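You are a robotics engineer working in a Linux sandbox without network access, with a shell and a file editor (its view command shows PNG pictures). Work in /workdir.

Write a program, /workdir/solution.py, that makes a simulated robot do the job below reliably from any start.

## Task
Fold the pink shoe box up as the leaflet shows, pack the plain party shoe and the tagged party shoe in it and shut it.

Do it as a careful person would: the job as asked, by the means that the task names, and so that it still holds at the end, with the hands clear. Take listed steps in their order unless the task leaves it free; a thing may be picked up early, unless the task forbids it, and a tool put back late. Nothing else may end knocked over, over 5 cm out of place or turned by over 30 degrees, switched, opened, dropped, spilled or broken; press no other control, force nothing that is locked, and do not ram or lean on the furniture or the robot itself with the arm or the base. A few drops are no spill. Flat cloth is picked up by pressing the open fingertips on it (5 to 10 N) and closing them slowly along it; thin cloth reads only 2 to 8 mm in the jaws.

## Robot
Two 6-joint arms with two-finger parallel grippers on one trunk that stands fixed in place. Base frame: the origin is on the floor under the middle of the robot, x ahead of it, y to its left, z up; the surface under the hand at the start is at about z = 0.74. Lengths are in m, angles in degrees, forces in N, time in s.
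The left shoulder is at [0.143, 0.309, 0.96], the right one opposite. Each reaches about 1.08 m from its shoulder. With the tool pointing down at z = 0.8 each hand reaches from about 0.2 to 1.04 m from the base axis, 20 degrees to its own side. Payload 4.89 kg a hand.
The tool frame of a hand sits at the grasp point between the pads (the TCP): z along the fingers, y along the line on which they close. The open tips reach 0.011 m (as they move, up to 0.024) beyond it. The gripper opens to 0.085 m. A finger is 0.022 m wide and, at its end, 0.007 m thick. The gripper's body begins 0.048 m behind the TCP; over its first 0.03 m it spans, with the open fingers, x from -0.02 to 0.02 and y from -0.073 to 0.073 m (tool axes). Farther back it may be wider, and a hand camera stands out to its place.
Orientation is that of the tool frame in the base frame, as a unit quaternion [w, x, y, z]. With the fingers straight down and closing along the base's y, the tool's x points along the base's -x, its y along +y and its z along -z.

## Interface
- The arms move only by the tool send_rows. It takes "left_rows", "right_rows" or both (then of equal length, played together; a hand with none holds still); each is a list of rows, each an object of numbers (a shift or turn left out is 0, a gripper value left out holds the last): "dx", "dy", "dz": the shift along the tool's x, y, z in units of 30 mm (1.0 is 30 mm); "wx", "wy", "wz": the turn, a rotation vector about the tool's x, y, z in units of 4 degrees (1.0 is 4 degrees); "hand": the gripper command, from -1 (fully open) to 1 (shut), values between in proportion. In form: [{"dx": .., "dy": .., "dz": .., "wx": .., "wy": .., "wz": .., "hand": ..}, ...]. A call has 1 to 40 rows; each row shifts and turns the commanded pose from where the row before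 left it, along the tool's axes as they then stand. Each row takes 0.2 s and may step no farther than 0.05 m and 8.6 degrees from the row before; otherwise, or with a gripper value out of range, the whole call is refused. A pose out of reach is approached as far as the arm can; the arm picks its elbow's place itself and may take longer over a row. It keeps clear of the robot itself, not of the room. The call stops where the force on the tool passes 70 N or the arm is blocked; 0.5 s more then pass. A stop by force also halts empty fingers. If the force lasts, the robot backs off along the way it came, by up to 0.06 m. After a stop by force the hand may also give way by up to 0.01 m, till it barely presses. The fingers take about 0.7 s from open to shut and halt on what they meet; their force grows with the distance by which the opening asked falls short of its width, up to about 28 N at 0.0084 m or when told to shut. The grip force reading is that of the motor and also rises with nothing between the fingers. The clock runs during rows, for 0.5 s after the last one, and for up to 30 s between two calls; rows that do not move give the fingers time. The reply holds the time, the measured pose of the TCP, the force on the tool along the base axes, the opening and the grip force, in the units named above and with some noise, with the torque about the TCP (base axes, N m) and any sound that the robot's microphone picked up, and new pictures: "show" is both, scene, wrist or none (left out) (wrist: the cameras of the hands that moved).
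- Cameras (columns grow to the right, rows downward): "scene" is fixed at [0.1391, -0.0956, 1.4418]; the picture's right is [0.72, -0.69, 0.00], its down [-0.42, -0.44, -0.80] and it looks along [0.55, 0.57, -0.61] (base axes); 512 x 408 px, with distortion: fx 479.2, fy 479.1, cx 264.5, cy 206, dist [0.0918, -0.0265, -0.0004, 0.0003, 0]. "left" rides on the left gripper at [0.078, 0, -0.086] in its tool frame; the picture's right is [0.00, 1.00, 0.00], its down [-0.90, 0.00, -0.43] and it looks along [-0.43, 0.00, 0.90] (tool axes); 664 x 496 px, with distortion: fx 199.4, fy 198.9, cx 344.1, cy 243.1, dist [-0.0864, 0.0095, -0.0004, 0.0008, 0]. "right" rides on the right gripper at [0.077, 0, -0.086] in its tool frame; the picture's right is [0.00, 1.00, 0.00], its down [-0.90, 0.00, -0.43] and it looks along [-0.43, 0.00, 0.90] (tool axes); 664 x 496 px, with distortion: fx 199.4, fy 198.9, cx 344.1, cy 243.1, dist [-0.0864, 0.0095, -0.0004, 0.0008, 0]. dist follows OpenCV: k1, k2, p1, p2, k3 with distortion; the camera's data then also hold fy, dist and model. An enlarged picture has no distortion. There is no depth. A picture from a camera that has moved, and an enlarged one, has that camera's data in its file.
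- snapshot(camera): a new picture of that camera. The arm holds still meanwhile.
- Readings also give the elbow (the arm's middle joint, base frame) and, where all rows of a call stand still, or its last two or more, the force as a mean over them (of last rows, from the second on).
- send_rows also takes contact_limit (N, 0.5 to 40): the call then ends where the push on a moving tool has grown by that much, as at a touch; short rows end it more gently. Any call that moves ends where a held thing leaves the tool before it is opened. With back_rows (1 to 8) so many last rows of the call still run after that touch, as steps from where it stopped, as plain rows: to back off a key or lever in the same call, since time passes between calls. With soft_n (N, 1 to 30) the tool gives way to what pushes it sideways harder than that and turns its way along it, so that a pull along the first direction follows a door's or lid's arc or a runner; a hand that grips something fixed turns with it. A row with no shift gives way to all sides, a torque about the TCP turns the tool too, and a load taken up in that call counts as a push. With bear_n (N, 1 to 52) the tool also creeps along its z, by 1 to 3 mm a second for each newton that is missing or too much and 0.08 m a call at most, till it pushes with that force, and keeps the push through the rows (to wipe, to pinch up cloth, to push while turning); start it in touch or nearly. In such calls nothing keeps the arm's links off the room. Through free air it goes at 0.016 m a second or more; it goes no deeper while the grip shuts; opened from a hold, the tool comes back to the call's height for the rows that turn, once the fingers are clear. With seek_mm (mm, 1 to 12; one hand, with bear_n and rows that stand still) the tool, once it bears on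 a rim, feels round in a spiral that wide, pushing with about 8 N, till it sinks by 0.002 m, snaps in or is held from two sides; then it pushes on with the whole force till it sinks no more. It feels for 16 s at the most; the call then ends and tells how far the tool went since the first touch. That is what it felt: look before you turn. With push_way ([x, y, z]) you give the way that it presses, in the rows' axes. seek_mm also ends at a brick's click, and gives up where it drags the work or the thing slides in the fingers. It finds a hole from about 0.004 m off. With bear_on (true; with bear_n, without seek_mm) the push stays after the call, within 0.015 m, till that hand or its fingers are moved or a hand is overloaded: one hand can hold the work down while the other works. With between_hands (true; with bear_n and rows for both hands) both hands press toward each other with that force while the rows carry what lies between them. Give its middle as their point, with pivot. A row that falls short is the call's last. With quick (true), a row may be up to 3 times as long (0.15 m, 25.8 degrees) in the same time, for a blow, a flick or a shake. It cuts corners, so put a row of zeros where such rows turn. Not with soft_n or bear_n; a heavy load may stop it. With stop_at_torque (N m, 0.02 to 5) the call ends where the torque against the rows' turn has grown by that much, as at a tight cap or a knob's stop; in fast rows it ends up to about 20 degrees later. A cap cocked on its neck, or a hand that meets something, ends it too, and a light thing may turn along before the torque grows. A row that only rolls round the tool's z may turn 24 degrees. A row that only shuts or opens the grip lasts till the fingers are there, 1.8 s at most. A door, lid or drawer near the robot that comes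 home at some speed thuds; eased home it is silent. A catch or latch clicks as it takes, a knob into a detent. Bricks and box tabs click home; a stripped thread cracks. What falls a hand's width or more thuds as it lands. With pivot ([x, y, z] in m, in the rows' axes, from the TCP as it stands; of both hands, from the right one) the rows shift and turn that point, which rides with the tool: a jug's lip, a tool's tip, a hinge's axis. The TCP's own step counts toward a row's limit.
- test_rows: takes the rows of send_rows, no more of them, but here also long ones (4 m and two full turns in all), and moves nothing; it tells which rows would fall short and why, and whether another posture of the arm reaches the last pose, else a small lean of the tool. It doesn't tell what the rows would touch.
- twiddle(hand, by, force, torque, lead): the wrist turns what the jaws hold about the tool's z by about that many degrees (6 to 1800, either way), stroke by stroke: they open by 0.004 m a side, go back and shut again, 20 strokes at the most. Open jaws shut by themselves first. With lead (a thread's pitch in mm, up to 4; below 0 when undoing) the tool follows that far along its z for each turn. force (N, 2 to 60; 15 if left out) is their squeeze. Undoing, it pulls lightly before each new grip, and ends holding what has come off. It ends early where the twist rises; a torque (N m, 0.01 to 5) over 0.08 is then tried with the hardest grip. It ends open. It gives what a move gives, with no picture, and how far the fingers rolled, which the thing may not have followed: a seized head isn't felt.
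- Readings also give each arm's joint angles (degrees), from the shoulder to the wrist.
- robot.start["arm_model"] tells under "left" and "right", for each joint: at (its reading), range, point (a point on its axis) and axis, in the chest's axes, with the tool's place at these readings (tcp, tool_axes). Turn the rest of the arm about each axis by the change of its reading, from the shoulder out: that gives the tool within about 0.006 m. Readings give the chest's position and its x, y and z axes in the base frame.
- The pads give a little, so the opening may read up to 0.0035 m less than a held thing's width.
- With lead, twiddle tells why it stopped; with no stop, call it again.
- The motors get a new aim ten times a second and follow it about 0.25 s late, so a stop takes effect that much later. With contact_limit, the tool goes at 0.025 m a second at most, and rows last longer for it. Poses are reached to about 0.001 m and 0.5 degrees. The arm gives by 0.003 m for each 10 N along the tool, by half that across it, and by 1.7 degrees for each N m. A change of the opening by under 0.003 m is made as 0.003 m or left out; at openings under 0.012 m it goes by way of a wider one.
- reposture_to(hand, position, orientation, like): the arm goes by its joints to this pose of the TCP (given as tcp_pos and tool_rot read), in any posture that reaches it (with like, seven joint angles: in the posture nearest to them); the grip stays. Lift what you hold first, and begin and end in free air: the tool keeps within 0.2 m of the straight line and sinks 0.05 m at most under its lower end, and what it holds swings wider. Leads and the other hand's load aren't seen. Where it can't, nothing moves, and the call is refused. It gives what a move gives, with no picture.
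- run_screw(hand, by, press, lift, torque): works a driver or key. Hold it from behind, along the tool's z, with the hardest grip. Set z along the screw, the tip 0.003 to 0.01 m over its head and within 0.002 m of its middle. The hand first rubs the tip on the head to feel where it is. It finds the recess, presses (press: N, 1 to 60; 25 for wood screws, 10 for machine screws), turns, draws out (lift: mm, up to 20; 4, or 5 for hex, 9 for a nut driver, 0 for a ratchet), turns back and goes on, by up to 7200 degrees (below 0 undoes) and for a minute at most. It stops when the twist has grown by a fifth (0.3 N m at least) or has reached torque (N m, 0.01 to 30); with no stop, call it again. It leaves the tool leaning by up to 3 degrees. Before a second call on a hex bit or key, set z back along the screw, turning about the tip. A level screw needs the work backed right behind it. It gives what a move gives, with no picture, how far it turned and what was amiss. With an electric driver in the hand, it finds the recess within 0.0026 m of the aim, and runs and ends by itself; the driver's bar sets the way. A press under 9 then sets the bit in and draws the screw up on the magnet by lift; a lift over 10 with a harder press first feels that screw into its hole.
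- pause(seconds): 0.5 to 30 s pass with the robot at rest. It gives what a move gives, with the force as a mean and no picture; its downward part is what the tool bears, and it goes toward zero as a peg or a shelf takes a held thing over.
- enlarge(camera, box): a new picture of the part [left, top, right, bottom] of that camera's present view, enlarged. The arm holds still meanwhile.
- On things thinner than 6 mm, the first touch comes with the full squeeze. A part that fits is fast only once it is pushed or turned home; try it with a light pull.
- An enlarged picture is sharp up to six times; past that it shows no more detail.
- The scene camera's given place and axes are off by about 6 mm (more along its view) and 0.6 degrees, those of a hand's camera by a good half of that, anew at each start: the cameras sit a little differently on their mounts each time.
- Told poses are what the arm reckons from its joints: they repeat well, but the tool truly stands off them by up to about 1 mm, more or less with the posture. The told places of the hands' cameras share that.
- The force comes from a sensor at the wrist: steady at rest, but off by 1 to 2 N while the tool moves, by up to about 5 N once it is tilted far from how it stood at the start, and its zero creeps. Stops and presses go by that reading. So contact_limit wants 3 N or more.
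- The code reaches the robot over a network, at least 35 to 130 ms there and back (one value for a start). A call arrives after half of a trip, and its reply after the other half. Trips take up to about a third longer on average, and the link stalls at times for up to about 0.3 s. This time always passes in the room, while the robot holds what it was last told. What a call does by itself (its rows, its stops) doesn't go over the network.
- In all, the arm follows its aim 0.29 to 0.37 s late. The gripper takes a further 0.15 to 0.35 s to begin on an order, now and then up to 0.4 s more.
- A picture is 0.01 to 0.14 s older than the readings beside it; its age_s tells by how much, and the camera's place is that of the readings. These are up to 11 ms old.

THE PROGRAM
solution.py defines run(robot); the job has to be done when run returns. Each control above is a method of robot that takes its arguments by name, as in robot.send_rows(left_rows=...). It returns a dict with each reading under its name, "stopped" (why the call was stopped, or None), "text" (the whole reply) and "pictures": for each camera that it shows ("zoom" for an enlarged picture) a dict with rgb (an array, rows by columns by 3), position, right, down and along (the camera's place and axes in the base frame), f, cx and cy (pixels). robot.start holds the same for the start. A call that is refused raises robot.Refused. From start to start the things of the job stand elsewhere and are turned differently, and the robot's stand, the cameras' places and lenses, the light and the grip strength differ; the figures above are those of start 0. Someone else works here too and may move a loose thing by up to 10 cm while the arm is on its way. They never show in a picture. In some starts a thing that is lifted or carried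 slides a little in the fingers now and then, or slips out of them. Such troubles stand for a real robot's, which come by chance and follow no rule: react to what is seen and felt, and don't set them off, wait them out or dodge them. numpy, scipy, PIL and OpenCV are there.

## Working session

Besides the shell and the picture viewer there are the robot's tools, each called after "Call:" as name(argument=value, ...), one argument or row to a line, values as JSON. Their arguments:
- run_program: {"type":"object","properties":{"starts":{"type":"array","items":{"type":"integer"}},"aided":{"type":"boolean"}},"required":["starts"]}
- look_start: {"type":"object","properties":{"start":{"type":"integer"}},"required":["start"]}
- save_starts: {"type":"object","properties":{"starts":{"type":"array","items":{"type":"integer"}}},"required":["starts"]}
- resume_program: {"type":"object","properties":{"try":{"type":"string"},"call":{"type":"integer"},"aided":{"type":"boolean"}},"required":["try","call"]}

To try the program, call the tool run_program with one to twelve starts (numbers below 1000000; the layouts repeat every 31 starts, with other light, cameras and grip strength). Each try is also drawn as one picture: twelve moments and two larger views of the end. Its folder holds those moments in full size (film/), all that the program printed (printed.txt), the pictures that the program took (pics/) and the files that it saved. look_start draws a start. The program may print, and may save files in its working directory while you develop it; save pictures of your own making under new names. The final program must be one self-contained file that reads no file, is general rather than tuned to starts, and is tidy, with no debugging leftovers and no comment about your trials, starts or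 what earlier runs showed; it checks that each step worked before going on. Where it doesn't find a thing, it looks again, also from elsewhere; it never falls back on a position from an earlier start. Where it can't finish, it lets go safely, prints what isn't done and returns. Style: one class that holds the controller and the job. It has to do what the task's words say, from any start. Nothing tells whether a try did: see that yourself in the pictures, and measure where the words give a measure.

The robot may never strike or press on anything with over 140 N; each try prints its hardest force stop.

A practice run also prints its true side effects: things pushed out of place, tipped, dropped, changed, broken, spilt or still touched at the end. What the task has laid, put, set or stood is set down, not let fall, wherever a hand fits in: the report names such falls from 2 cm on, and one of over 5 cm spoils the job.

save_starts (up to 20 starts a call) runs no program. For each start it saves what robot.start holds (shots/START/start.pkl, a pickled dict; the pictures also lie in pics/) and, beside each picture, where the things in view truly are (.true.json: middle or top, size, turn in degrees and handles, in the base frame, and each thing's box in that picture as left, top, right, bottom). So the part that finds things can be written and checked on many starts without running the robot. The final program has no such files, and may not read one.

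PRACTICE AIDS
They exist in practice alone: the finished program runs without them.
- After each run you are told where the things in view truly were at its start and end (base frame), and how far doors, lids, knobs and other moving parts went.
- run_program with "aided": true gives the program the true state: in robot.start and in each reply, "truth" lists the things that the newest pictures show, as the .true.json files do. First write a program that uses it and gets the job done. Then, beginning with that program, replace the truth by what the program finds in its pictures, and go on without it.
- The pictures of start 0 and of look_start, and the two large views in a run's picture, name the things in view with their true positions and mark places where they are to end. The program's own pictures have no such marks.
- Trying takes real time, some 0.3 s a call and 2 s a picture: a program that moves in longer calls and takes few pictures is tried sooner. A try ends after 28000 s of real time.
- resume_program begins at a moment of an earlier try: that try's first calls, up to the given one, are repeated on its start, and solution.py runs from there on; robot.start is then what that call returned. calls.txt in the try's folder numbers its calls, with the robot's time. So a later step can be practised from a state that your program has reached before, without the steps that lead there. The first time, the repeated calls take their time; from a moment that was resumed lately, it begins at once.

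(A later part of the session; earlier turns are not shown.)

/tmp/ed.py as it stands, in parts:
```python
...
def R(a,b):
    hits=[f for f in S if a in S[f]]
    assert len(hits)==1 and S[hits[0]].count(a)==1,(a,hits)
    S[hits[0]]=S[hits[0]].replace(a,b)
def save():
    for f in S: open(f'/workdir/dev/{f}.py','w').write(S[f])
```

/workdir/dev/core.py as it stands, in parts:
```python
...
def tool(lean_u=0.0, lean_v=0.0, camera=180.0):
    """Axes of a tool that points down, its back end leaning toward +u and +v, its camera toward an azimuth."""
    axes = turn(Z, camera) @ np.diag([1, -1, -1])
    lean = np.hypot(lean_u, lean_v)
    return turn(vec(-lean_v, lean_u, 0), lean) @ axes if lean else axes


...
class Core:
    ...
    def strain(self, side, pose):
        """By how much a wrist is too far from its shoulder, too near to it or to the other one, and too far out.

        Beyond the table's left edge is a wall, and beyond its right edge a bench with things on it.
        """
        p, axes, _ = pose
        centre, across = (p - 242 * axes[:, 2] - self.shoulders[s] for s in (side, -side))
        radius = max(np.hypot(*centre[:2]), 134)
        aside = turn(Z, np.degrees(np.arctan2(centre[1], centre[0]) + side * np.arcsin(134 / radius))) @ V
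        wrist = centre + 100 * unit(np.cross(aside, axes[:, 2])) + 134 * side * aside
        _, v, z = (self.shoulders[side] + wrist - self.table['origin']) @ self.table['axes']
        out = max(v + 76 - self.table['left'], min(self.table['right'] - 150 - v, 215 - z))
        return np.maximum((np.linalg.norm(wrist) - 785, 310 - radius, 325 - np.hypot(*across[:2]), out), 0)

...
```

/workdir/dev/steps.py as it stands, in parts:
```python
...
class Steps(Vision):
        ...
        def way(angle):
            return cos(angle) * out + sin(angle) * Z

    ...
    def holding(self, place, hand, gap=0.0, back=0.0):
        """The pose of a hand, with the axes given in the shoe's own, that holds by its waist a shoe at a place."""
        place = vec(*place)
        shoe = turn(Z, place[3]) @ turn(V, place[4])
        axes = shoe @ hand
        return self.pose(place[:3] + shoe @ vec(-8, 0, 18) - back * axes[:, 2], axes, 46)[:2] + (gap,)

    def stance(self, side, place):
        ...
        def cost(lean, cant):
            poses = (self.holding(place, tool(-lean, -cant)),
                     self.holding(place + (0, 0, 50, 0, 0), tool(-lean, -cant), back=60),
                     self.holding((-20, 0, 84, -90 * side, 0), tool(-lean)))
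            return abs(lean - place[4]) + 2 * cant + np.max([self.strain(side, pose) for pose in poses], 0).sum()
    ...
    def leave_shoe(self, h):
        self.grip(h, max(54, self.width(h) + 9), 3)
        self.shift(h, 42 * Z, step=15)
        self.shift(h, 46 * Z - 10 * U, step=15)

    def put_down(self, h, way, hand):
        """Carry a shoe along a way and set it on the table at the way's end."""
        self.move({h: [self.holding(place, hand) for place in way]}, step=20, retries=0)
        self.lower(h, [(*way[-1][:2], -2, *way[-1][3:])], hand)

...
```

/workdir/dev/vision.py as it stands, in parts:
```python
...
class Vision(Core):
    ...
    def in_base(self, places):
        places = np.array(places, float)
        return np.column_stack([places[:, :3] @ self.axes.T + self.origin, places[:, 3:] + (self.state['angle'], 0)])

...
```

```bash
cd /workdir/dev; cat vision.py
```

```text
#TOP
def mirrored(half):
    return half + [(u, -v) for u, v in half[::-1]]


def dotted(outline, spacing):
    """Points along a polygon, its corners among them, and the way out of it at each."""
    corners = np.array([(u, v, 0.0) for u, v in outline])
    points, outs, winding = [], [], np.cross(corners, np.roll(corners, -1, 0)).sum(0)
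    for a, b in zip(corners, np.roll(corners, -1, 0)):
        count = max(1, round(np.linalg.norm(b - a) / spacing))
        points += [*np.linspace(a, b, count, endpoint=False)]
        outs += [unit(np.cross(b - a, winding))] * count
    return np.array(points), np.array(outs)


def blank():
    """For each panel of the flat blank: its parent, a point of its crease, the way out from there, its outline."""
    panels = {
        'base': (None, (0, 0), U, mirrored([(-69, 108.3), (69, 108.3)])),
        'front': ('base', (-69, 0), -U, mirrored([(-123, 5), (-132, 11), (-132, 105), (-69, 105)])),
        'back': ('base', (69, 0), U, mirrored([(69, 105), (132, 105)])),
        'lid': ('back', (132, 0), U, mirrored([(132, 97), (266.7, 97)])),
        'tuck': ('lid', (266.7, 0), U, mirrored([(266.7, 92), (304, 92), (317.5, 85.5), (323, 72)]))}
    ear = [(71, 105), (71, 165), (75, 169), (113.5, 169), (126.5, 145), (130, 105)]
    wing = [(134.5, 97), (139, 111), (149.5, 124.5), (166, 137.5), (190, 150), (240, 150), (259.5, 97)]
    inner = [(66.3, 178.2), (63.2, 238), (50, 238), (48, 240.8), (24, 240.8), (22, 238)]
    for side, h in HAND.items():
        for name, parent, crease, outline in (
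                ('front ear', 'front', 105, [(-u, v) for u, v in ear]),
                ('back ear', 'back', 105, ear),
                ('wing', 'lid', 97, wing),
                ('outer', 'base', 108.3, [(-70.5, 108.3), (-70.5, 171.5), (70.5, 171.5), (70.5, 108.3)]),
                ('top', h + ' outer', 171.5, [(-67, 171.5), (-67, 178.2), (67, 178.2), (67, 171.5)]),
                ('inner', h + ' top', 178.2, inner + [(-u, v) for u, v in inner[::-1]])):
            panels[f'{h} {name}'] = parent, (0, side * crease), side * V, [(u, side * v) for u, v in outline]
    return panels


def shoe():
    """Points of a shoe that stands on the origin with its toe along x: on its stuffing, on its upper and round it."""
    edge, outs = dotted(mirrored([(-82, 11), (-67, 21), (-13, 21), (10, 26), (42, 29), (70, 21), (85, 9)]), 9)
    height = np.interp(edge[:, :1], (-83, -50, 20, 83), (36, 31, 28, 10)) * Z
    toe = [(x, y, 45 - 0.42 * x) for x in (48, 57, 66, 75) for y in (-12, -4, 4, 12)]
    return {'stuffing': np.array([*product((-70, -61, -52, -43, -34, -27, 15, 22), (-10, -3, 3, 10), [33])]),
            'upper': np.vstack([toe, [(31, y, 30) for y in (-12, -7, 7, 12)], (edge - 3 * outs + 0.7 * height)[::2]]),
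            'ring': np.vstack([edge + 4 * outs, edge + 3 * outs + height])}


def sample(image, at):
    at = np.float32(at)
    return cv2.remap(image, at[..., 0], at[..., 1], cv2.INTER_LINEAR)


def climb(score, state, steps, rounds=3):
    """The nearest best of a score, sought along each key with ever shorter steps."""
    best = score(state)
    for scale in 0.5 ** np.arange(rounds):
        for _ in range(15):
            before = best
            for key, step in steps.items():
                for way in (step, -step):
                    trial = {**state, key: state[key] + way * scale}
                    value = score(trial)
                    if value > best:
                        best, state = value, trial
                        break
            if best == before:
                break
    return state


PANELS, SHOE = blank(), shoe()
EDGES = {name: dotted(panel[3], 5) for name, panel in PANELS.items()}
STARTS = np.cumsum([len(points) for points, _ in EDGES.values()])[:-1]
EARS = np.concatenate([['ear' in name] * len(points) for name, (points, _) in EDGES.items()])


#CLASS
class Vision(Core):
    # Seeing

    def view(self, h, picture):
        """A hand camera's picture with the maps that tell card, table, shoe and gripper apart.

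        The grey gripper at the foot of each picture gives the camera's colour cast. For finding edges, what is burnt
        out to white is given the card's hue.
        """
        view = {key: np.array(value) for key, value in picture.items() if key != 'model'}
        sharp = np.float32(picture['rgb'])
        soft = cv2.GaussianBlur(sharp, (0, 0), 1) + 6
        red, green, blue = np.log(soft).transpose(2, 0, 1)
        light, tint, warmth = soft.mean(2), red + blue - 2 * green, red - blue
        self.greys[h].append(np.median(warmth[-50:, 300:390]))
        warmth -= np.median(self.greys[h])
        pink, glare = (tint > 0.19) & (light > 55), soft.max(2) > 257
        table = (tint < 0.12) & (warmth > 0.22) & (light > 35)
        clear, spread = np.pad(np.ones_like(light)[3:-3, 3:-3], 3), 1.6 * self.width(h)
        slot = 10 + 130 * (spread > 50)
        finger = vec((20 + spread, 10), (60 + spread, 55), (260 + spread, 170), (250 + spread, 270), (0, 270),
                     (0, slot), (0.3 * spread, slot), (0.4 * spread, 10))
        for side in HAND:
            cv2.fillPoly(clear, [np.int32(finger * (side, 1) + (view['cx'], view['cy']))], 0)
        ground = cv2.GaussianBlur(np.float32(np.dstack([pink | table | glare, (pink | table) & ~glare])), (0, 0), 1)
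        evidence = np.select([pink, table, glare | (light < 55)], [1, -1, 0], -0.3)
        cut = cv2.morphologyEx(red - green, cv2.MORPH_BLACKHAT, np.ones((7, 7))) - 2.5 / light
        cut = np.clip(cut, 0, 0.08) * (light > 0.8 * cv2.blur(light, (9, 9))) * clear
        burnt = np.clip((sharp[..., 2] - 236) / 16, 0, 1)
        magenta = np.maximum(sharp @ np.float32([1, -2, 1]), 200 * burnt - 100)
        burnt = cv2.GaussianBlur(burnt, (0, 0), 1)
        return dict(view, hand=h, tint=np.maximum(tint, 0.8 * burnt - 0.4), light=light, magenta=magenta, burnt=burnt,
                    clear=clear, fair=clear * ~glare, cut=cut, evidence=np.float32(evidence * clear),
                    maps=np.dstack([np.log(light), ground]))

    def snap(self, h):
        return self.view(h, self.robot.snapshot(camera=h)['pictures'][h])

    def see(self, state, view, points):
        """Where points of the base frame lie in a picture, whose camera sits on its mount as the state has it."""
        mount = vec(*(state.get((view['hand'], i), 0) for i in range(6)))
        axes = np.column_stack([view['right'], view['down'], view['along']])
        local = ((points - 1000 * view['position']) @ axes - mount[:3]) @ cv2.Rodrigues(np.radians(mount[3:]))[0]
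        x, y = np.moveaxis(np.clip(local[..., :2] / np.maximum(local[..., 2:], 1), -4, 4), -1, 0)
        k1, k2, p1, p2, k3 = view['dist']
        r2 = x * x + y * y
        g = 1 + r2 * (k1 + r2 * (k2 + r2 * k3))
        x, y = x * g + 2 * p1 * x * y + p2 * (r2 + 2 * x * x), y * g + p1 * (r2 + 2 * y * y) + 2 * p2 * x * y
        return np.stack([view['f'] * x + view['cx'], view['fy'] * y + view['cy']], -1)

    def shape(self, state):
        """The points along the edges of all panels, with the panel's normal and the way out at each."""
        frames = {None: (turn(Z, state['angle']), vec(state['x'], state['y'], TABLE + 1.3))}
        parts = []
        for name, (parent, crease, out, _) in PANELS.items():
            axes, origin = frames[parent]
            folded = axes @ turn(vec(out[1], -out[0], 0), state[name])
            frames[name] = axes, origin = folded, origin + (axes - folded)[:, :2] @ crease
            points, outs = EDGES[name]
            parts.append([points @ axes.T + origin, np.tile(axes[:, 2], (len(points), 1)), outs @ axes.T])
        return np.concatenate(parts, 1)

    def faces(self, state, view, points, normals):
        """The pixels of the points, taken on that face of the card which looks toward the camera."""
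        side = np.sign(((1000 * view['position'] - points) * normals).sum(1, keepdims=True))
        return self.see(state, view, points + 1.3 * side * normals)

    def silhouette(self, view, pixels):
        mask = np.zeros(view['light'].shape, np.uint8)
        for outline in np.split(np.int32(np.round(8 * pixels)), STARTS):
            cv2.fillPoly(mask, [outline], 1, shift=3)
        return mask

    def overlap(self, state, views):
        """How well the box covers what is pink in the pictures, and its ears' edges the grey strips of cut card."""
        points, normals, _ = self.shape(state)
        total = 0
        for view in views:
            pixels = self.faces(state, view, points, normals)
            mask = self.silhouette(view, pixels)
            total += cv2.mean(view['evidence'], mask)[0] * cv2.countNonZero(mask)
            total += 300 * sample(view['cut'], pixels[None, EARS]).sum()
        return total

    def excess(self, state, view):
        """How many pink pixels lie close beyond the box's outline."""
        points, normals, _ = self.shape(state)
        mask = self.silhouette(view, self.faces(state, view, points, normals))
        beyond = cv2.distanceTransform(1 - mask, cv2.DIST_L2, 3)
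        return ((beyond > 2.5) & (beyond < 12) & (view['evidence'] > 0)).sum()

    def match(self, state, view, reach):
        """The outline points where the card is seen to end, their pixels and normals, and how many should be seen."""
        points, normals, outs = self.shape(state)
        pixels, ahead, beyond = (self.faces(state, view, points + step, normals)
                                 for step in (0, np.cross(normals, outs), outs))
        across = (ahead - pixels)[:, ::-1] * (1, -1)
        across /= np.linalg.norm(across, axis=1, keepdims=True) + 1e-9
        across *= np.sign(((beyond - pixels) * across).sum(1, keepdims=True))
        near = pixels[:, None] + vec(-2.5, 2.5, 4)[:, None] * across[:, None]
        due = (sample(self.silhouette(view, pixels), near) == (1, 0, 0)).all(1)
        due &= sample(view['maps'][..., 1] * view['clear'], near)[:, 0] > 0.5
        due &= sample(view['burnt'], near)[:, 2] < 0.3
        offsets = np.arange(-reach - 3, reach + 3.1, 0.5)
        magenta, tint, light = (sample(view[key], pixels[:, None] + offsets[:, None] * across[:, None])
                                for key in ('magenta', 'tint', 'light'))
        fall = (magenta[:, 4:-8] + magenta[:, 5:-7] - magenta[:, 7:-5] - magenta[:, 8:-4]) / (light[:, :-12] + 1)
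        fall *= (tint[:, :-12] > 0.14) & (tint[:, 12:] < 0.55 * tint[:, :-12])
        fall *= (light[:, :-12] > 45) & (light[:, 12:] > 0)
        offsets = offsets[6:-6]
        peak = offsets[np.argmax(fall * (1 - 0.4 * np.abs(offsets) / reach), 1)]
        weights = np.maximum(fall - 0.5 * fall.max(1, keepdims=True), 0) * (np.abs(offsets - peak[:, None]) < 2)
        found = np.flatnonzero(due & (fall.max(1) > 0.15) & (weights.sum(1) > 0) & (np.abs(peak) < reach))
        offset = weights[found] @ offsets / weights[found].sum(1)
        return found, pixels[found] + offset[:, None] * across[found], across[found], due.sum()

    def refine(self, state, views, spread):
        """Fit the outline to the edges seen; spread tells how far each free key may be off.

        Returns the state, and for each picture how many outline points lie on an edge and how many should.
        """
        spread = {**spread, **{(view['hand'], 'blur'): 0.5 for view in views}}
        sigma, first = vec(*spread.values()), vec(*(state.get(key, 0) for key in spread))
        x = first.copy()
        for reach in (9, 6, 4, 3, 3):
            matches = [self.match(state, view, reach) for view in views]

            def misfit(x):
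                trial = {**state, **dict(zip(spread, x))}
                points, normals, _ = self.shape(trial)
                return [((self.faces(trial, view, points[found], normals[found]) - pixels) * across).sum(1)
                        + trial[view['hand'], 'blur'] for view, (found, pixels, across, _) in zip(views, matches)]
            errors = np.concatenate(misfit(x))
            slopes = np.column_stack([(np.concatenate(misfit(x + step)) - errors) * 20
                                      for step in 0.05 * np.eye(len(x))])
            change = np.zeros(len(x))
            for _ in range(5):
                weighted = slopes.T / (2 + 2 * ((errors + slopes @ change) / (0.25 * reach)) ** 2)
                change = -np.linalg.solve(weighted @ slopes + np.diag(sigma ** -2),
                                          weighted @ errors + (x - first) / sigma ** 2)
            x += change
            state = {**state, **dict(zip(spread, x))}
        return state, np.array([((np.abs(errors) < 1.2).sum(), due) for errors, (*_, due) in zip(misfit(x), matches)])

    def locate(self, views, scans=(), wide=False):
        """The box's state that fits the pictures, with the named panels tried at all angles, or None."""
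        def score(state):
            return self.overlap(state, views) - 0.5 * sum(abs(state[name] - self.state[name]) for name in PANELS)
        steps = dict(x=16, y=16, angle=6)
        offsets = [(u, v, a) for u in (-70, 0, 70) for v in (-70, 0, 70) for a in (-25, 0, 25)] if wide else [(0, 0, 0)]
        trials = [{**self.state, **{key: self.state[key] + d for key, d in zip(PLACE, offset)}} for offset in offsets]
        state = max((climb(score, trial, steps, 2) for trial in trials), key=score)
        for _ in range(2):
            for name in scans:
                angles = range(-60, 133, 4) if 'ear' in name else range(0, 121 if name in ('front', 'back') else 91, 3)
                state = max([state] + [{**state, name: angle} for angle in angles], key=score)
            state = climb(score, state, {**steps, **dict.fromkeys(sorted(self.loose), 8)})
        state, counts = self.refine(state, views, {**dict.fromkeys(PLACE, 10), **dict.fromkeys(sorted(self.loose), 5)})
        seen, due = counts.sum(0)
        self.note(views, scans, state, counts)
        return state if seen > max(130, 0.45 * due) else None

    def look(self, *scans):
        """Find the box anew with the hands that are free; where that fails, look from other places."""
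        free = [h for h in HANDS if h not in self.busy]
        for nudge in (vec(-40, 0, 40), vec(80, 0, 0), vec(-40, 0, -40), None):
            views = [self.snap(h) for h in free]
            state = self.locate(views, scans) or self.locate(views, scans, wide=True)
            if state:
                self.state = state
                return views
            if nudge is None:
                raise RuntimeError('the box cannot be made out')
            for h in free:
                self.shift(h, nudge, wait=2)

    def shoe_pixels(self, view, places, points):
        """Where points of a shoe lie in a picture, for each place (x, y, z of its sole's middle, heading, pitch)."""
        axes = Rotation.from_euler('ZY', places[:, 3:], degrees=True).inv().as_matrix()
        return self.see(self.state, view, points @ axes + places[:, None, :3])

    def shoe_score(self, views, places, quorum, stride=1):
        """How well a shoe fits the pictures at each place: light stuffing, a dark upper, card or table round it.

        A place that is in view in fewer pictures than the quorum scores less.
        """
        total = count = 0
        for view in views:
            clear = view['clear'].copy()
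            if self.packed is not None:
                pixels = self.shoe_pixels(view, self.in_base([self.packed]), SHOE['ring'])
                cv2.fillConvexPoly(clear, cv2.convexHull(np.int32(pixels)), 0)
            means, weight = [], 1
            for points in SHOE.values():
                at = self.shoe_pixels(view, places, points[::stride])
                seen = sample(clear, at)[..., None] + 1e-4
                means.append((sample(view['maps'], at) * seen).sum(1).T / seen.sum((1, 2)))
                weight = np.minimum(weight, np.clip(2.5 * seen.mean((1, 2)) - 1, 0, 1))
            stuffing, upper, ring = means
            fit = np.clip(stuffing[0] - upper[0], -1, 1.1) + 1.4 * ring[1] - 1.2 * upper[1] - stuffing[2]
            total, count = total + weight * fit, count + weight
        return total / np.maximum(count, quorum)

    def fit_shoe(self, views, places, quorum, askew):
        """The best score and its place, searched from the places given; only a shoe askew may rise and pitch."""
        both = (-1, 0, 1)
        off_level = both if askew else [0]
        scores = np.concatenate([self.shoe_score(views, part, quorum, 3)
                                 for part in np.array_split(places, len(places) // 5000 + 1)])
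        steps = np.array([*product(both, both, off_level, both, off_level)]) * (1, 1, 1, 0.8, 0.8)
        places = places[np.argsort(scores)[-12:]]
        for size in (8, 8, 4, 4, 4, 2, 2, 1, 1):
            trials = places[:, None] + size * steps
            scores = self.shoe_score(views, trials.reshape(-1, 5), quorum).reshape(len(places), -1)
            places = trials[range(len(places)), scores.argmax(1)]
        return scores.max(), places[scores.max(1).argmax()]

    def find_shoe(self, views, places, least):
        """The place at which a shoe fits best, or None; one that stands on its sole is preferred."""
        raised = places[:, 2] > TABLE + 5
        quorum = 0.75 * len(views) if raised.any() else 0.7
        fits = {askew: self.fit_shoe(views, places[raised == askew], quorum, askew) for askew in set(raised)}
        score, place = fits[max(fits, key=lambda askew: fits[askew][0] - 0.2 * askew)]
        self.note_shoe(views, score, place)
        return place if score > least else None

    def slip(self, h, place):
        """How far toward its toe a shoe in the hand lies from a place, told by where its stuffing begins.

        The glossy heel before it is dark, or mirrors the ground.
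        """
        view, line = self.snap(h), np.array([*product(range(-140, 30), (-5, 0, 5), [33])])
        maps = sample(view['maps'], self.shoe_pixels(view, self.in_base([place]), line))
        light, ground, plain = maps.reshape(-1, 3, 3).mean(1).T
        paper = light - plain
        heel = np.where(light > 1, np.minimum(light + 0.5 * ground, paper + 0.4), 9)
        steps = {x - 64: paper[x + 2:x + 32].mean() - heel[x - 14:x - 2].mean() for x in range(14, 138)}
        best = max(steps, key=steps.get); self.note_slip(h, view, place, best, steps[best])
        return best if steps[best] > 1 else 0

    def in_base(self, places):
        places = np.array(places, float)
        return np.column_stack([places[:, :3] @ self.axes.T + self.origin, places[:, 3:] + (self.state['angle'], 0)])

    def in_box(self, place):
        return vec(*(place[:3] - self.origin) @ self.axes, wrap(place[3] - self.state['angle']), place[4])

    def survey(self, views):
        """Find the edges of the table, as distances from the blank along the table's own axes."""
        way = np.arange(-700, 700, 5.0)
        grid = np.dstack([*np.meshgrid(way, way), np.zeros((len(way),) * 2)])
        votes = sum(sample(view['fair'] * (view['maps'][..., 2] - 0.5), self.see(self.state, view, grid + self.origin))
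                    for view in views)

        def score(edges):
            u, v, _ = np.moveaxis(grid @ turn(Z, edges['angle']), -1, 0)
            depth = np.min([u - edges['front'], edges['back'] - u, v - edges['right'], edges['left'] - v], 0)
            return (np.clip(depth / 5 + 0.5, 0, 1) * votes).sum()
        edges = dict(angle=self.state['angle'], front=-120, back=300, left=300, right=-300)
        for _ in range(2):
            edges = climb(score, edges, {**dict.fromkeys(edges, 32), 'angle': 6}, 4)
        self.table = dict(edges, origin=self.origin, axes=turn(Z, edges['angle']))

    def spot_shoe(self, side, views, least):
        """Seek a shoe all over the table on a side of the box, and keep its place in mind; returns it, or None."""
        table = self.table
        spots = product(np.arange(table['front'], table['back'] - 100, 16), np.arange(table['right'], table['left'], 16), [0])
        spots = np.array([*spots]) @ table['axes'].T + table['origin']
        u, v, _ = ((spots - self.origin) @ self.axes).T
        spots = spots[side * v > np.where(u > 160, 40, 120)]
        places = [(*spot, heading, 0) for spot in spots for heading in range(0, 360, 20)]
        place = self.find_shoe(views, np.array(places), least)
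        if place is not None:
            self.shoes[side] = place
        return place

    def find_blank(self, views):
        """The blank's rough place, tried from all over the reach of the arms."""
        def score(state):
            return self.overlap(state, views)
        trials = sorted(({**self.state, 'x': x, 'y': y, 'angle': a} for x in range(400, 900, 80)
                         for y in range(-480, 561, 80) for a in range(-90, 91, 30)), key=score)
        return max((climb(score, trial, dict(x=32, y=32, angle=12), 4) for trial in trials[-6:]), key=score)

    def calibrate(self):
        """Find the blank, and from it how the hand cameras truly sit on their mounts; then the table and the shoes."""
        mounts = {(h, i): sigma for h in HANDS for i, sigma in enumerate((2, 2, 5, 0.3, 0.3, 0.3))}
        views = [self.view(h, self.now['pictures'][h]) for h in HANDS]
        for _ in range(3):
            self.state = self.find_blank(views)
            self.park(1, -1)
            views = [self.snap(h) for h in HANDS]
            self.state = self.find_blank(views)
            for side, h in HAND.items():
                for azimuth in (100, 180, 260):
                    axes = tool(camera=azimuth - self.state['angle'])
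                    tip = vec(50, 60 * side, 180) - 60 * axes[:, 0]
                    self.move({h: self.viewpoint(side, tip, axes)}, wait=2, strict=False)
                    views.append(self.snap(h))
                self.park(side)
            state, counts = self.refine(self.state, views, {**dict.fromkeys(PLACE, 20), **mounts})
            self.note(views, (), state, counts)
            if (counts[:, 0] > 0.45 * counts[:, 1]).all():
                self.state = state
                self.survey(views)
                for side in HAND:
                    self.spot_shoe(side, views, 0.9)
                return
            views = [self.snap(h) for h in HANDS]
        raise RuntimeError('the flat blank cannot be made out')
```

```bash
cd /workdir/dev; cat dbg.py mk.py final.py ed.py t31.py drop.sh
```

```text
#END
import pickle
np.set_printoptions(precision=1, suppress=True, linewidth=220)
SHORT = {'front wall': 'front', 'back wall': 'back', 'lid': 'lid', 'tuck flap': 'tuck'}
for _h in HANDS:
    SHORT.update({f'{_h} {a}': f'{_h} {b}' for a, b in (('front ear',) * 2, ('back ear',) * 2, ('lid wing', 'wing'), ('outer wall', 'outer'), ('wall top', 'top'), ('inner wall', 'inner'))})
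def abbr(n): return ''.join(w[0] for w in n.split()).upper()
import builtins
LOG = open('log.txt', 'w')
def print(*a):
    builtins.print(*a, file=LOG, flush=True)
    t = ' '.join(map(str, a))
    if any(k in t for k in ('FAILED', 'HALTED', 'STOP', 'RETRY', 'DONE')): builtins.print(t[:200])
class Spy:
    def __init__(s, robot): s.r = robot; s.start = robot.start; s.n = 0; s.Refused = robot.Refused; s.truth = {}; s.take(robot.start)
    def take(s, rep):
        t = rep.get('truth') or []
        for x in (t['things'] if isinstance(t, dict) else t): s.truth[x['name']] = dict(x, n=s.n)
    def __getattr__(s, k):
        f = getattr(s.r, k)
        def g(**kw):
            out = f(**kw); s.n += 1; s.take(out); return out
        return g
class Debug:
    verbose = False; angs = False
    def fresh(s): return {k: t for k, t in s.robot.truth.items() if t['n'] >= s.robot.n - 1}
    def true_state(s):
        out = {}
        for k, t in s.fresh().items():
            if k == 'pink shoe box': out.update(x=1000 * t['centre'][0], y=1000 * t['centre'][1], angle=t['yaw'] + 90)
            elif k[14:] in SHORT and 'now' in t: out[SHORT[k[14:]]] = t['now']
        return out
    def view(s, h, picture):
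        v = super().view(h, picture); v['raw'] = picture; v['width'] = s.width(h); return v
    def keep(s, views, **kw):
        raw = [(v['hand'], v.get('width', 85), dict(v['raw'], rgb=cv2.imencode('.png', v['raw']['rgb'])[1])) for v in views]
        pickle.dump(dict(views=raw, prior=s.state, loose=s.loose, busy=s.busy, table=s.table, shoes=s.shoes, packed=s.packed, greys=s.greys, truth=s.true_state(), things=s.fresh(), **kw), open(f"{'s' if 'place' in kw else 'b'}_{s.robot.n:03d}.pkl", 'wb'))
    def note(s, views, scans, state, counts):
        t = s.true_state(); out = f'[{s.robot.n}] look {counts[:, 0].sum()}/{counts[:, 1].sum()} min{(counts[:, 0] / (counts[:, 1] + 1)).min():.2f}'
        out += f" d{s.axes.T[:2, :2] @ vec(state['x'] - s.state['x'], state['y'] - s.state['y'])}"
        if 'x' in t: out += f" ERR{s.axes.T[:2, :2] @ vec(state['x'] - t['x'], state['y'] - t['y'])} {state['angle'] - t['angle']:.1f}"
        out += ''.join(f" {abbr(k)}={state[k]:.0f}" + (f'({t[k]:.0f})' if k in t else '') for k in sorted(s.loose | set(scans)) if k in scans or abs(state[k] - t.get(k, state[k])) > 8)
        print(' '.join(out.split())); s.keep(views, scans=scans, state=state)
    def note_shoe(s, views, score, place):
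        out = f'[{s.robot.n}] shoe {score:.2f} {s.in_box(place)}'
        for k, t in s.fresh().items():
            e = turn(Z, t['yaw']).T @ (place[:3] + turn(Z, place[3]) @ turn(V, place[4]) @ (20 * Z) - 1000 * vec(*t['centre'])) if 'party shoe' in k else None
            if e is not None and np.abs(e).max() < 50: out += f" ERR{k[:5]}{e} {wrap(place[3] - t['yaw']):.0f} t{t['tilt']}"
        print(' '.join(out.split())); s.keep(views, place=place)
    def note_slip(s, h, view, place, best, score):
        pl = s.in_base([place])[0]; out = f'[{s.robot.n}] slip {best} {score:.2f}'
        for k, t in s.fresh().items():
            e = turn(Z, pl[3]).T @ (1000 * vec(*t['centre']) - pl[:3]) if 'party shoe' in k else None
            if e is not None and np.abs(e).max() < 70 and abs(e[1]) < 30: out += f" TRUE{e} t{t['tilt']}"
        print(out); s.keep([view], place=pl, slip=best)
    def move(s, paths, *a, tag='', **kw):
        n = s.clicks
        if 'front' in s.table:
            for h, ps in paths.items():
                side = 1 if h == 'left' else -1; worst = (999,)
                for p, R, _ in ps if isinstance(ps, list) else [ps]:
                    W = p - 242 * R[:, 2]; x, y, _ = W - vec(60, 420 * side, 0)
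                    o = turn(Z, np.degrees(np.arctan2(y, x) + side * np.arcsin(134 / np.hypot(x, y)))) @ V
                    w = (W + 100 * unit(np.cross(o, R[:, 2])) + 127 * side * o - s.table['origin']) @ s.table['axes']
                    beyond = s.table['right'] - w[1]
                    c = s.table['left'] - w[1] if side > 0 else min(max(60 - beyond, w[2] - 64, s.table['front'] + 270 - w[0]), max(240 - beyond, w[2] - 156, s.table['front'] + 270 - w[0]))
                    worst = min(worst, (round(c), tuple(w.round().tolist())))
                if worst[0] < (70 if side > 0 else 90): print(f'[{s.robot.n}] NEAR {h}', *worst)
        try: super().move(paths, *a, **kw)
        except Halted:
            s.say('HALTED'); raise
        if s.clicks > n: tag += ' CLICK'
        if tag or ((s.now['stopped'] or 'short by' in s.now['text']) and 'contact_limit' not in kw) or s.verbose: s.say(tag, paths)
    def say(s, tag, hs=HANDS):
        out = f"[{s.robot.n}] {tag}"
        for h in hs:
            if s.tip(h)[2] > 260: continue
            e = s.axes.T @ (s.measured(h)[0] - s.aim[h][0])
            out += f" |{h[0]} {s.tip(h).round()} F{s.force(h).round()} w{s.width(h):.1f}" + (f" err{e.round()}" if np.abs(e).max() > 2.5 else '')
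        if s.now['stopped']: out += ' STOP ' + str(s.now['stopped'])[8:230]
        for l in s.now['text'].split('\n'):
            if 'sound' in l or 'heard' in l or 'short' in l or 'reach' in l: out += ' ## ' + l[:150]
        print(' '.join(out.replace('. ', ' ').replace('.]', ']').split()))
    def ang(s, tag=''):
        if not s.angs: return
        s.robot.snapshot(camera='scene'); t = s.true_state(); out = ''
        if 'x' in t: out = f"box{s.axes.T[:2, :2] @ vec(t['x'] - s.state['x'], t['y'] - s.state['y'])} {t['angle'] - s.state['angle']:.0f}"
        print('   T', tag, out, ' '.join(f'{abbr(k)}={v:.0f}' for k, v in sorted(t.items()) if k not in PLACE and abs(v - s.state[k]) > 2.5))
    def achieve(s, step, done, failure):
        def check():
            ok = done()
            if not ok: print(f'[{s.robot.n}] RETRY', failure)
            return ok
        super().achieve(step, check, failure)
    def shoe_truth(s, tag=''):
        print('   S', tag, *[f"{k[:5]}{((1000 * vec(*x['centre']) - s.origin) @ s.axes).round()} h{wrap(x['yaw'] - s.state['angle']):.0f} t{x['tilt']} z{x['foot_top_z']}" for k, x in s.fresh().items() if 'party' in k])
    def heights(s):
        if not s.angs: return
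        s.robot.snapshot(camera='scene'); t = s.fresh()
        print('   H', *[f"{abbr(k[14:]) or 'base'}{((1000 * vec(*x['centre']) - s.origin) @ s.axes).round()}{x.get('now', '')}" for k, x in t.items() if k[14:] in ('', 'tuck flap', 'lid', 'right lid wing', 'front wall', 'back wall', 'left inner wall') and 'pink' in k], f'w{s.width("left"):.1f}')
    def mark(s, tag):
        print(f'=== {tag} [{s.robot.n}] t={s.now["clock"]:.0f}')
        pickle.dump(dict(state=s.state, loose=s.loose, busy=s.busy, table=s.table, shoes=s.shoes, packed=s.packed, greys=s.greys), open(f'm_{tag}.pkl', 'wb'))
"""mk.py [RUN MARK] <<body : builds a dev solution.py"""
import sys,pickle,re
def parts():
    top=cls=''
    for f in ('core','vision','steps'):
        a,b=open(f'/workdir/dev/{f}.py').read().split('#CLASS\n'); top+=a.replace('#TOP\n',''); cls+=b+'\n\n'
    return top,cls
def source(): return ''.join(parts())
if __name__=='__main__':
    import numpy as np
    s=source()+open('/workdir/dev/dbg.py').read()+'class J(Debug, Steps): pass\ndef run(robot):\n    d = J(Spy(robot))\n'
    if len(sys.argv)>2:
        s+=f"    d.__dict__.update(pickle.loads({open(f'/workdir/runs/{sys.argv[1]}/m_{sys.argv[2]}.pkl','rb').read()!r}))\n"
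    body=sys.stdin.read() or "for step in 'calibrate walls right_side left_side shoes_in shut'.split():\n    getattr(d, step)(); d.mark(step)\nprint('DONE')\n"
    s+='    try:\n'+''.join('        '+l+'\n' for l in body.splitlines())+'    except RuntimeError as e:\n        print("FAILED", e); d.mark("failed")\n'
    open('/workdir/solution.py','w').write(s); compile(s,'s','exec')
"final.py : builds the tidy solution.py"
import re,ast
from mk import parts
top,cls=parts()
cls=re.sub(r"class (Vision|Steps)\(\w+\):\n","",cls).replace('class Core:\n','class BoxPacker:\n    """The controller and the job."""\n\n')
out=[]
for l in cls.split('\n'):
    l=re.sub(r"; (self\.(say|ang|heights|shoe_truth|note_slip)|print)\(.*$","",l)
    if re.match(r"\s*(self\.(note|note_shoe|say|ang|heights)\(|print\((f'lifted|'arrange))",l): continue
    out.append(l)
cls='\n'.join(out)
cls=re.sub(r"    def carry\(.*?\n\n","",cls,flags=re.S)
cls=re.sub(r"self\.carry\(h, (.*)\)\n",r"self.move({h: \1}, step=20, wait=2, retries=0)\n",cls)
cls=re.sub(r"\n{3,}","\n\n",cls).rstrip()+"\n\n\ndef run(robot):\n    BoxPacker(robot).work()\n"
s=re.sub(r"\n{4,}","\n\n\n",top)+cls
ast.parse(s); open('/workdir/solution.py','w').write(s); open('/workdir/dev/final_solution.py','w').write(s)
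print(len(s.split('\n')),'lines; longest',max(map(len,s.split('\n')))); print([l.strip()[:60] for l in s.split('\n') if 'print' in l or '; self' in l])
S={f:open(f'/workdir/dev/{f}.py').read() for f in ('core','vision','steps')}
def R(a,b):
    hits=[f for f in S if a in S[f]]
    assert len(hits)==1 and S[hits[0]].count(a)==1,(a,hits)
    S[hits[0]]=S[hits[0]].replace(a,b)
def save():
    for f in S: open(f'/workdir/dev/{f}.py','w').write(S[f])
"dry plan with the planner's scores"
from t18 import *
import builtins
A=[]
NS['print']=lambda *a,**k: LOG.append(a) if a[0]=='front' else A.append(a) if a[0]=='arrange' else builtins.print(*a) if a[0]=='aside' else None
def aside(s,side,zones,way):
    s.robot.place(s); s.robot.rows.clear(); s.thick=42; s.hover_over=lambda side,place:(place,*s.stance(side,place))
    s.leave_shoe=lambda h,place,hand: (s.shoes.__setitem__(side,s.in_base([place])[0]),Steps.leave_shoe(s,h,place,hand))
    Steps.set_aside(s,side,zones,way); s.thick=3; r=s.robot.rows; del s.leave_shoe
    seq=np.array([[(h[0]-s.origin)@s.axes for h in row] for row in r])[::2],np.array([[s.axes.T@h[1] for h in row] for row in r])[::2]
    s.out.append(f'ASIDE{side} '+fmt(margins(seq,*place_of(s.state),s.table)))
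Plan.set_aside=aside; place_of=NS['place_of']
for n,M in marks().items():
    if len(sys.argv)>1 and str(n) not in sys.argv: continue
    A.clear(); p=plan(M['state'],M['table'],M['shoes'])
    first={}
    for a in A: first.setdefault(a[1],a)
    builtins.print(n,' '.join(f"{a[6]:.0f}({a[8]:.0f})/{min(a[7],default=0):.0f}" for a in list(first.values())[:4]), p if 'ASIDE' in p or len(sys.argv)>1 else '')
# drop.sh RUN MARK HAND FRACTION : lets the shoe go once at a point of the carry
python3 /workdir/dev/mk.py $1 $2 <<EOT
todo = ['$3']
def carry(h, path):
    if h in todo:
        todo.clear(); k = int($4); f = $4 - k
        p = path[k][0] + f * (path[min(k + 1, len(path) - 1)][0] - path[k][0])
        R = swing(path[k][1], path[min(k + 1, len(path) - 1)][1], 20)[round(20 * f)].as_matrix()
        d.move({h: path[:k + 1] + [(p, R, 0)]}, step=20, retries=0); d.grip(h, 56, 1); d.grip(h, 0, 3)
        raise Halted('test')
    d.move({h: path}, step=20, wait=2, retries=0)
d.carry = carry
d.shoes_in(); d.mark('shoes_in'); print('DONE')
EOT
```

```bash
cd /workdir/dev; cat t18.py; cat /tmp/plan_a.txt | cut -c1-250
```

```text
"dry run of the whole job on the surveyed layouts: placements and margins"
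from kin import *
S=stages()
LOG=[]
NS['print']=lambda *a,**k: LOG.append(a) if a[0]=='front' else None
class Plan(Dry):
    log=LOG
    def slide(s,goal,depth=0): s.state.update(zip(PLACE,goal))
    drag=slide
    def hold(s,h,spot,axes,above): s.move({h:s.pose(spot+above,axes)}); s.press(h,spot,axes,40)
    def look(s,*a): return []
    def spot_shoe(s,*a): pass
    def achieve(s,step,*a):
        n=step.__name__
        if n=='raise_front':
            s.robot.place(s); s.robot.rows.clear(); step(); r=s.robot.rows
            S['front']=np.array([[(h[0]-s.origin)@s.axes for h in row] for row in r])[::2],np.array([[s.axes.T@h[1] for h in row] for row in r])[::2]
        if n=='raise_back':
            s.robot.place(s); s.robot.rows.clear(); step(); r=s.robot.rows
            S['back']=np.array([[(h[0]-s.origin)@s.axes for h in row] for row in r])[::2],np.array([[s.axes.T@h[1] for h in row] for row in r])[::2]
        k={'raise_front':'front','raise_back':'back','close_lid':'shut'}.get(n)
        if k: s.rep(k)
    def rep(s,k,extra=''):
        g=[s.state[j] for j in PLACE]; m=margins(S[k],*g,s.table); extra+='R'*(k=='front' and s.log[-1][1]<0) if k=='front' else ''; m.pop('arms') if m['arms']>25 else 0
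        dep=((s.origin-s.table['origin'])@s.table['axes'])[0]-s.table['front']
        s.out.append(f"{k[:2]}({g[0]:.0f},{g[1]:.0f},{g[2]:.0f};{dep:.0f}){extra} "+' '.join(f'{k}={v:.0f}' for k,v in m.items() if v<(10 if k[:2] in('j6','be','wa') else 20)))
    def build_side(s,side): s.face(side); s.rep(HAND[side])
    def pack(s,side,u,h):
        place=s.in_box(s.shoes.pop(side)); lean,cant=s.stance(side,place)
        s.out.append(f'{HAND[side][0]}shoe{lean}/{cant}')
        s.robot.place(s); s.robot.rows.clear(); s.thick=42; s.hover_over=lambda side,place:(s.move({HAND[side]:[s.viewpoint(side,(130,side*270,275),tool(-25))]+[s.holding(place+(0,0,50,0,0),tool(-lean,-cant),80,b) for b in (130,60)]}),(place,lean,cant))[1]
        s.stow(side,place,u,h); s.thick=3; r=s.robot.rows
        seq=np.array([[(h[0]-s.origin)@s.axes for h in row] for row in r])[::2],np.array([[s.axes.T@h[1] for h in row] for row in r])[::2]
        m=margins(seq,*[s.state[j] for j in PLACE],s.table); s.out[-1]+=' '+' '.join(f'{k}={v:.0f}' for k,v in m.items() if v<(10 if k[:2] in('j6','be','wa') else 20))
def plan(state,table,shoes):
    r=Rec(); d=Plan.__new__(Plan); d.thick=3; Steps.__init__(d,r); d.state.update(state); d.table=table; d.shoes=dict(shoes); d.out=[]; r.place(d)
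    for st in (d.walls,d.right_side,d.left_side,d.shoes_in,d.shut): st()
    return '| '.join(d.out)
def marks():
    seen={}
    for f in sorted(glob.glob('/workdir/runs/0[5-9]*/m_calibrate.pkl')+glob.glob('/workdir/runs/1*/m_calibrate.pkl')):
        M=pickle.load(open(f,'rb')); n=int(f.split('start')[1].split('/')[0])%31
        if M['shoes'] and all(p is not None for p in M['shoes'].values()):
            M['shoes']={k:(p if len(p)==5 else vec(p[0],p[1],740,p[-1],0)) for k,p in M['shoes'].items()}; seen[n]=M if 'votes' in M['table'] or 'votes' not in seen.get(n,M)['table'] else seen[n]
    return dict(sorted(seen.items()))
if __name__=='__main__':
    for n,M in marks().items(): print(n,plan(M['state'],M['table'],M['shoes']))
0 -68(0)/32 -53(0)/32 -40(0)/35 -54(0)/32 fr(549,476,2;172) | ba(498,452,-22;121) bench=-31| ri(600,443,-18;223) links=11| le(564,320,2;187) | lshoe15/0 | rshoe20/0 farR=-42| sh(642,251,-22;265) 
1 -3(0)/76 -1(0)/89 -3(0)/161 -3(0)/59 fr(676,-88,-19;168) | ba(655,-40,-45;119) | ri(667,-28,-46;119) | le(643,-52,-22;119) | lshoe45/0 | rshoe15/0 | sh(643,-52,-22;119) 
2 -0(0)/60 -3(0)/67 -1(0)/178 -0(0)/54 fr(627,-86,-39;180) | ba(630,-11,-45;129) | ri(633,-11,-36;131) | le(588,-47,-22;125) wall=1| lshoe35/10 wall=10| rshoe15/0 | sh(597,-32,-22;121) 
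3 -0(0)/39 -1(0)/37 -0(0)/93 -0(0)/80 fr(615,0,-71;160) | ba(630,6,-45;166) | ri(651,-12,-42;194) bench=5| le(591,-21,-22;158) | lshoe15/0 | rshoe15/0 | sh(597,-24,-24;164) 
4 -0(0)/38 -4(0)/43 -0(0)/120 -0(0)/39 fr(564,-63,-32;168) | ba(618,6,-44;157) | ri(624,3,-56;163) | le(579,-33,-22;157) wall=5| lshoe15/0 | rshoe15/0 | sh(597,-21,-24;161) 
5 -1(0)/50 -0(0)/37 -0(0)/85 -0(0)/37 fr(692,69,-65;164) | ba(653,27,-43;167) | ri(653,27,-43;167) bench=-7| le(590,-21,-22;156) | lshoe40/0 | rshoe15/0 | sh(599,-24,-23;165) 
6 -0(0)/44 -0(0)/38 -0(0)/91 -1(0)/37 fr(693,46,-59;180) | ba(642,31,-43;155) | ri(642,31,-43;155) bench=3| le(591,-20,-22;155) | lshoe15/0 | rshoe15/0 | sh(597,-26,-23;163) 
7 -0(0)/38 -0(0)/79 -0(0)/120 -1(0)/37 fr(691,-4,-54;164) | ba(640,8,-44;120) | ri(640,8,-44;120) | le(592,-40,-22;120) | lshoe40/0 | rshoe15/0 | sh(616,-16,-22;120) 
8 -3(0)/69 -2(0)/69 -4(0)/123 -3(0)/91 fr(700,-57,-28;160) | ba(667,-33,-45;120) | ri(667,-33,-45;120) | le(643,-57,-22;119) | lshoe25/5 wall=3| rshoe15/0 | sh(643,-57,-22;119) 
9 -10(0)/38 -7(0)/36 -11(0)/116 -10(0)/37 fr(674,-139,-59;152) | ba(674,-91,-45;118) | ri(692,-73,-44;119) | le(647,-118,-21;118) wall=-0| lshoe45/0 farL=19| rshoe15/0 | sh(665,-100,-22;118) 
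10 -0(0)/51 -0(0)/72 -0(0)/125 -0(0)/37 fr(658,-12,-35;148) | ba(637,6,-44;120) | ri(637,6,-44;120) | le(595,-36,-22;120) | lshoe15/5 | rshoe15/0 | sh(619,-12,-22;120) 
11 -0(0)/54 -4(0)/31 -0(0)/116 -0(0)/38 fr(534,-46,-26;140) | ba(621,2,-45;168) | ri(636,-10,-38;187) | le(585,-40,-22;172) wall=2| lshoe15/10 wall=7| rshoe15/0 | sh(597,-25,-23;170) 
12 -0(0)/38 -0(0)/39 -0(0)/130 -0(0)/62 fr(663,11,-66;140) | ba(633,8,-44;121) | ri(642,11,-46;125) | le(597,-25,-22;120) | lshoe40/0 | rshoe15/0 | sh(606,-16,-22;119) 
13 -0(0)/42 -0(0)/83 -0(0)/174 -0(0)/37 fr(663,-38,-59;172) | ba(636,7,-45;121) | ri(636,7,-45;121) | le(591,-38,-22;121) | lshoe40/0 | rshoe15/0 | sh(597,-32,-22;121) 
14 -0(0)/37 -0(0)/38 -0(0)/79 -1(0)/38 fr(704,85,-53;164) | ba(635,25,-42;159) | ri(635,25,-42;159) bench=0| le(590,-20,-22;160) | lshoe30/0 | rshoe15/0 | sh(599,-23,-23;168) 
aside [ 533.6 -162.2  740.   300.     0. ] [ 489.9 -259.4  740.   -44.3    0. ] 0.0
```

```bash
cd /workdir/dev; cat > /tmp/e.py <<'EOF'
from ed import *
R("""                     self.holding((-20, 0, 84, -90 * side, 0), tool(-lean)))""","""                     self.holding((-20, -17 * side, 52, -90 * side, 18), tool(-lean)))""")
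R("min(self.table['right'] - 150 - v, 215 - z)","min(self.table['right'] - 165 - v, 205 - z)")
save()
t=open('t31.py').read()
t=t.replace("s.leave_shoe=lambda h,place,hand: (s.shoes.__setitem__(side,s.in_base([place])[0]),Steps.leave_shoe(s,h,place,hand))","s.put_down=lambda h,way,hand: (s.shoes.__setitem__(side,s.in_base([way[-1]-(0,0,12,0,0)])[0]),Steps.put_down(s,h,way,hand))").replace("del s.leave_shoe","del s.put_down")
open('t31.py','w').write(t)
EOF
PYTHONPATH=. python3 /tmp/e.py; time python3 t31.py $(seq 0 20) > /tmp/plan_b.txt 2>&1; cut -c1-260 /tmp/plan_b.txt
```

```text
0 -69(0)/30 -53(0)/32 -40(0)/35 -54(0)/32 fr(549,476,2;172) | ba(504,455,-23;127) bench=-31| ri(600,443,-18;223) links=13| le(564,320,2;187) | lshoe15/0 | rshoe40/0 | sh(642,251,-22;265) 
1 -3(0)/76 -1(0)/89 -3(0)/161 -3(0)/59 fr(676,-88,-19;168) | ba(655,-40,-45;119) | ri(667,-28,-46;119) | le(643,-52,-22;119) | lshoe45/0 | rshoe15/0 | sh(643,-52,-22;119) 
2 -0(0)/60 -3(0)/67 -1(0)/178 -0(0)/54 fr(627,-86,-39;180) | ba(630,-11,-45;129) | ri(633,-11,-36;131) | le(588,-47,-22;125) wall=1| lshoe35/10 wall=10| rshoe15/0 | sh(597,-32,-22;121) 
3 -0(0)/39 -1(0)/37 -0(0)/93 -0(0)/80 fr(615,0,-71;160) | ba(630,6,-45;166) | ri(651,-12,-42;194) bench=5| le(591,-21,-22;158) | lshoe15/0 | rshoe15/0 | sh(597,-24,-24;164) 
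4 -0(0)/38 -4(0)/43 -0(0)/120 -0(0)/39 fr(564,-63,-32;168) | ba(618,6,-44;157) | ri(624,3,-56;163) | le(579,-33,-22;157) wall=5| lshoe15/0 | rshoe15/0 | sh(597,-21,-24;161) 
5 -0(0)/38 -1(0)/37 -0(0)/85 -0(0)/37 fr(692,69,-65;164) | ba(638,21,-42;160) | ri(638,21,-42;160) bench=-4| le(590,-21,-22;156) | lshoe40/0 | rshoe15/0 | sh(599,-24,-23;165) 
6 -0(0)/37 -1(0)/37 -0(0)/91 -1(0)/37 fr(693,46,-59;180) | ba(633,25,-42;153) | ri(633,25,-42;153) bench=3| le(591,-20,-22;155) | lshoe15/0 | rshoe15/0 | sh(597,-26,-23;163) 
7 -0(0)/38 -0(0)/78 -0(0)/120 -1(0)/37 fr(691,-4,-54;164) | ba(640,8,-44;120) | ri(640,8,-44;120) | le(592,-40,-22;120) | lshoe40/0 | rshoe15/0 | sh(616,-16,-22;120) 
8 -3(0)/69 -2(0)/69 -4(0)/123 -3(0)/91 fr(700,-57,-28;160) | ba(667,-33,-45;120) | ri(667,-33,-45;120) | le(643,-57,-22;119) | lshoe25/5 wall=3| rshoe15/0 | sh(643,-57,-22;119) 
9 -10(0)/38 -7(0)/36 -11(0)/116 -10(0)/37 fr(674,-139,-59;152) | ba(674,-91,-45;118) | ri(692,-73,-44;119) | le(647,-118,-21;118) wall=-0| lshoe45/0 farL=19| rshoe15/0 | sh(665,-100,-22;118) 
10 -0(0)/51 -0(0)/66 -0(0)/125 -0(0)/37 fr(658,-12,-35;148) | ba(637,6,-44;120) | ri(637,6,-44;120) | le(595,-36,-22;120) | lshoe15/5 | rshoe15/0 | sh(619,-12,-22;120) 
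11 -0(0)/54 -4(0)/31 -0(0)/116 -0(0)/38 fr(534,-46,-26;140) | ba(621,2,-45;168) | ri(636,-10,-38;187) | le(585,-40,-22;172) wall=2| lshoe15/10 wall=7| rshoe15/0 | sh(597,-25,-23;170) 
12 -0(0)/38 -1(0)/39 -0(0)/130 -0(0)/62 fr(663,11,-66;140) | ba(633,8,-44;121) | ri(642,11,-46;125) | le(597,-25,-22;120) | lshoe40/0 | rshoe15/0 | sh(606,-16,-22;119) 
13 -0(0)/42 -0(0)/83 -0(0)/174 -0(0)/37 fr(663,-38,-59;172) | ba(636,7,-45;121) | ri(636,7,-45;121) | le(591,-38,-22;121) | lshoe40/0 | rshoe15/0 | sh(597,-32,-22;121) 
14 -0(0)/37 -1(0)/38 -0(0)/79 -1(0)/38 fr(704,85,-53;164) | ba(635,25,-42;159) | ri(635,25,-42;159) bench=0| le(590,-20,-22;160) | lshoe30/0 | rshoe15/0 | sh(599,-23,-23;168) 
aside [ 533.6 -162.2  740.   300.     0. ] [ 489.9 -259.4  740.   -44.3    0. ] 0.0
15 -12(0)/23 -2(0)/37 -0(0)/124 -0(0)/108 fr(628,34,-30;144) | ASIDE-1 | ba(631,10,-44;163) | ri(622,31,-50;142) | le(589,-20,-22;154) | lshoe25/0 | rshoe15/0 | sh(595,-23,-24;160) 
17 -0(0)/46 -0(0)/66 -0(0)/132 -0(0)/38 fr(709,10,-51;172) | ba(637,10,-44;121) | ri(637,10,-44;121) | le(607,-20,-22;121) | lshoe40/0 | rshoe15/0 | sh(607,-20,-22;121) 
19 -0(0)/62 -0(0)/57 -0(0)/111 -0(0)/49 fr(660,-15,-46;152) | ba(660,-15,-46;152) | ri(660,-15,-46;152) | le(591,-39,-22;120) | lshoe35/0 | rshoe15/0 | sh(615,-15,-22;120) 
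aside [579.9 189.1 740.    5.6   0. ] [748.7 121.6 740.    0.8   0. ] 0.0
20 -79(0)/36 -144(0)/-7 -35(0)/85 -47(0)/35 fr(372,427,23;148)R arms=9 links=-36| ba(408,436,-15;184) nearL=7 bench=-2| ASIDE-1 links=38| ri(546,274,-25;320) bench=5| le(546,274,-3;320) | lshoe15/0 | rshoe30/0 | sh(522,205,35;295) nearL=13 farR=19 bench=2
real	0m17.934s
user	0m17.450s
sys	0m0.361s
```

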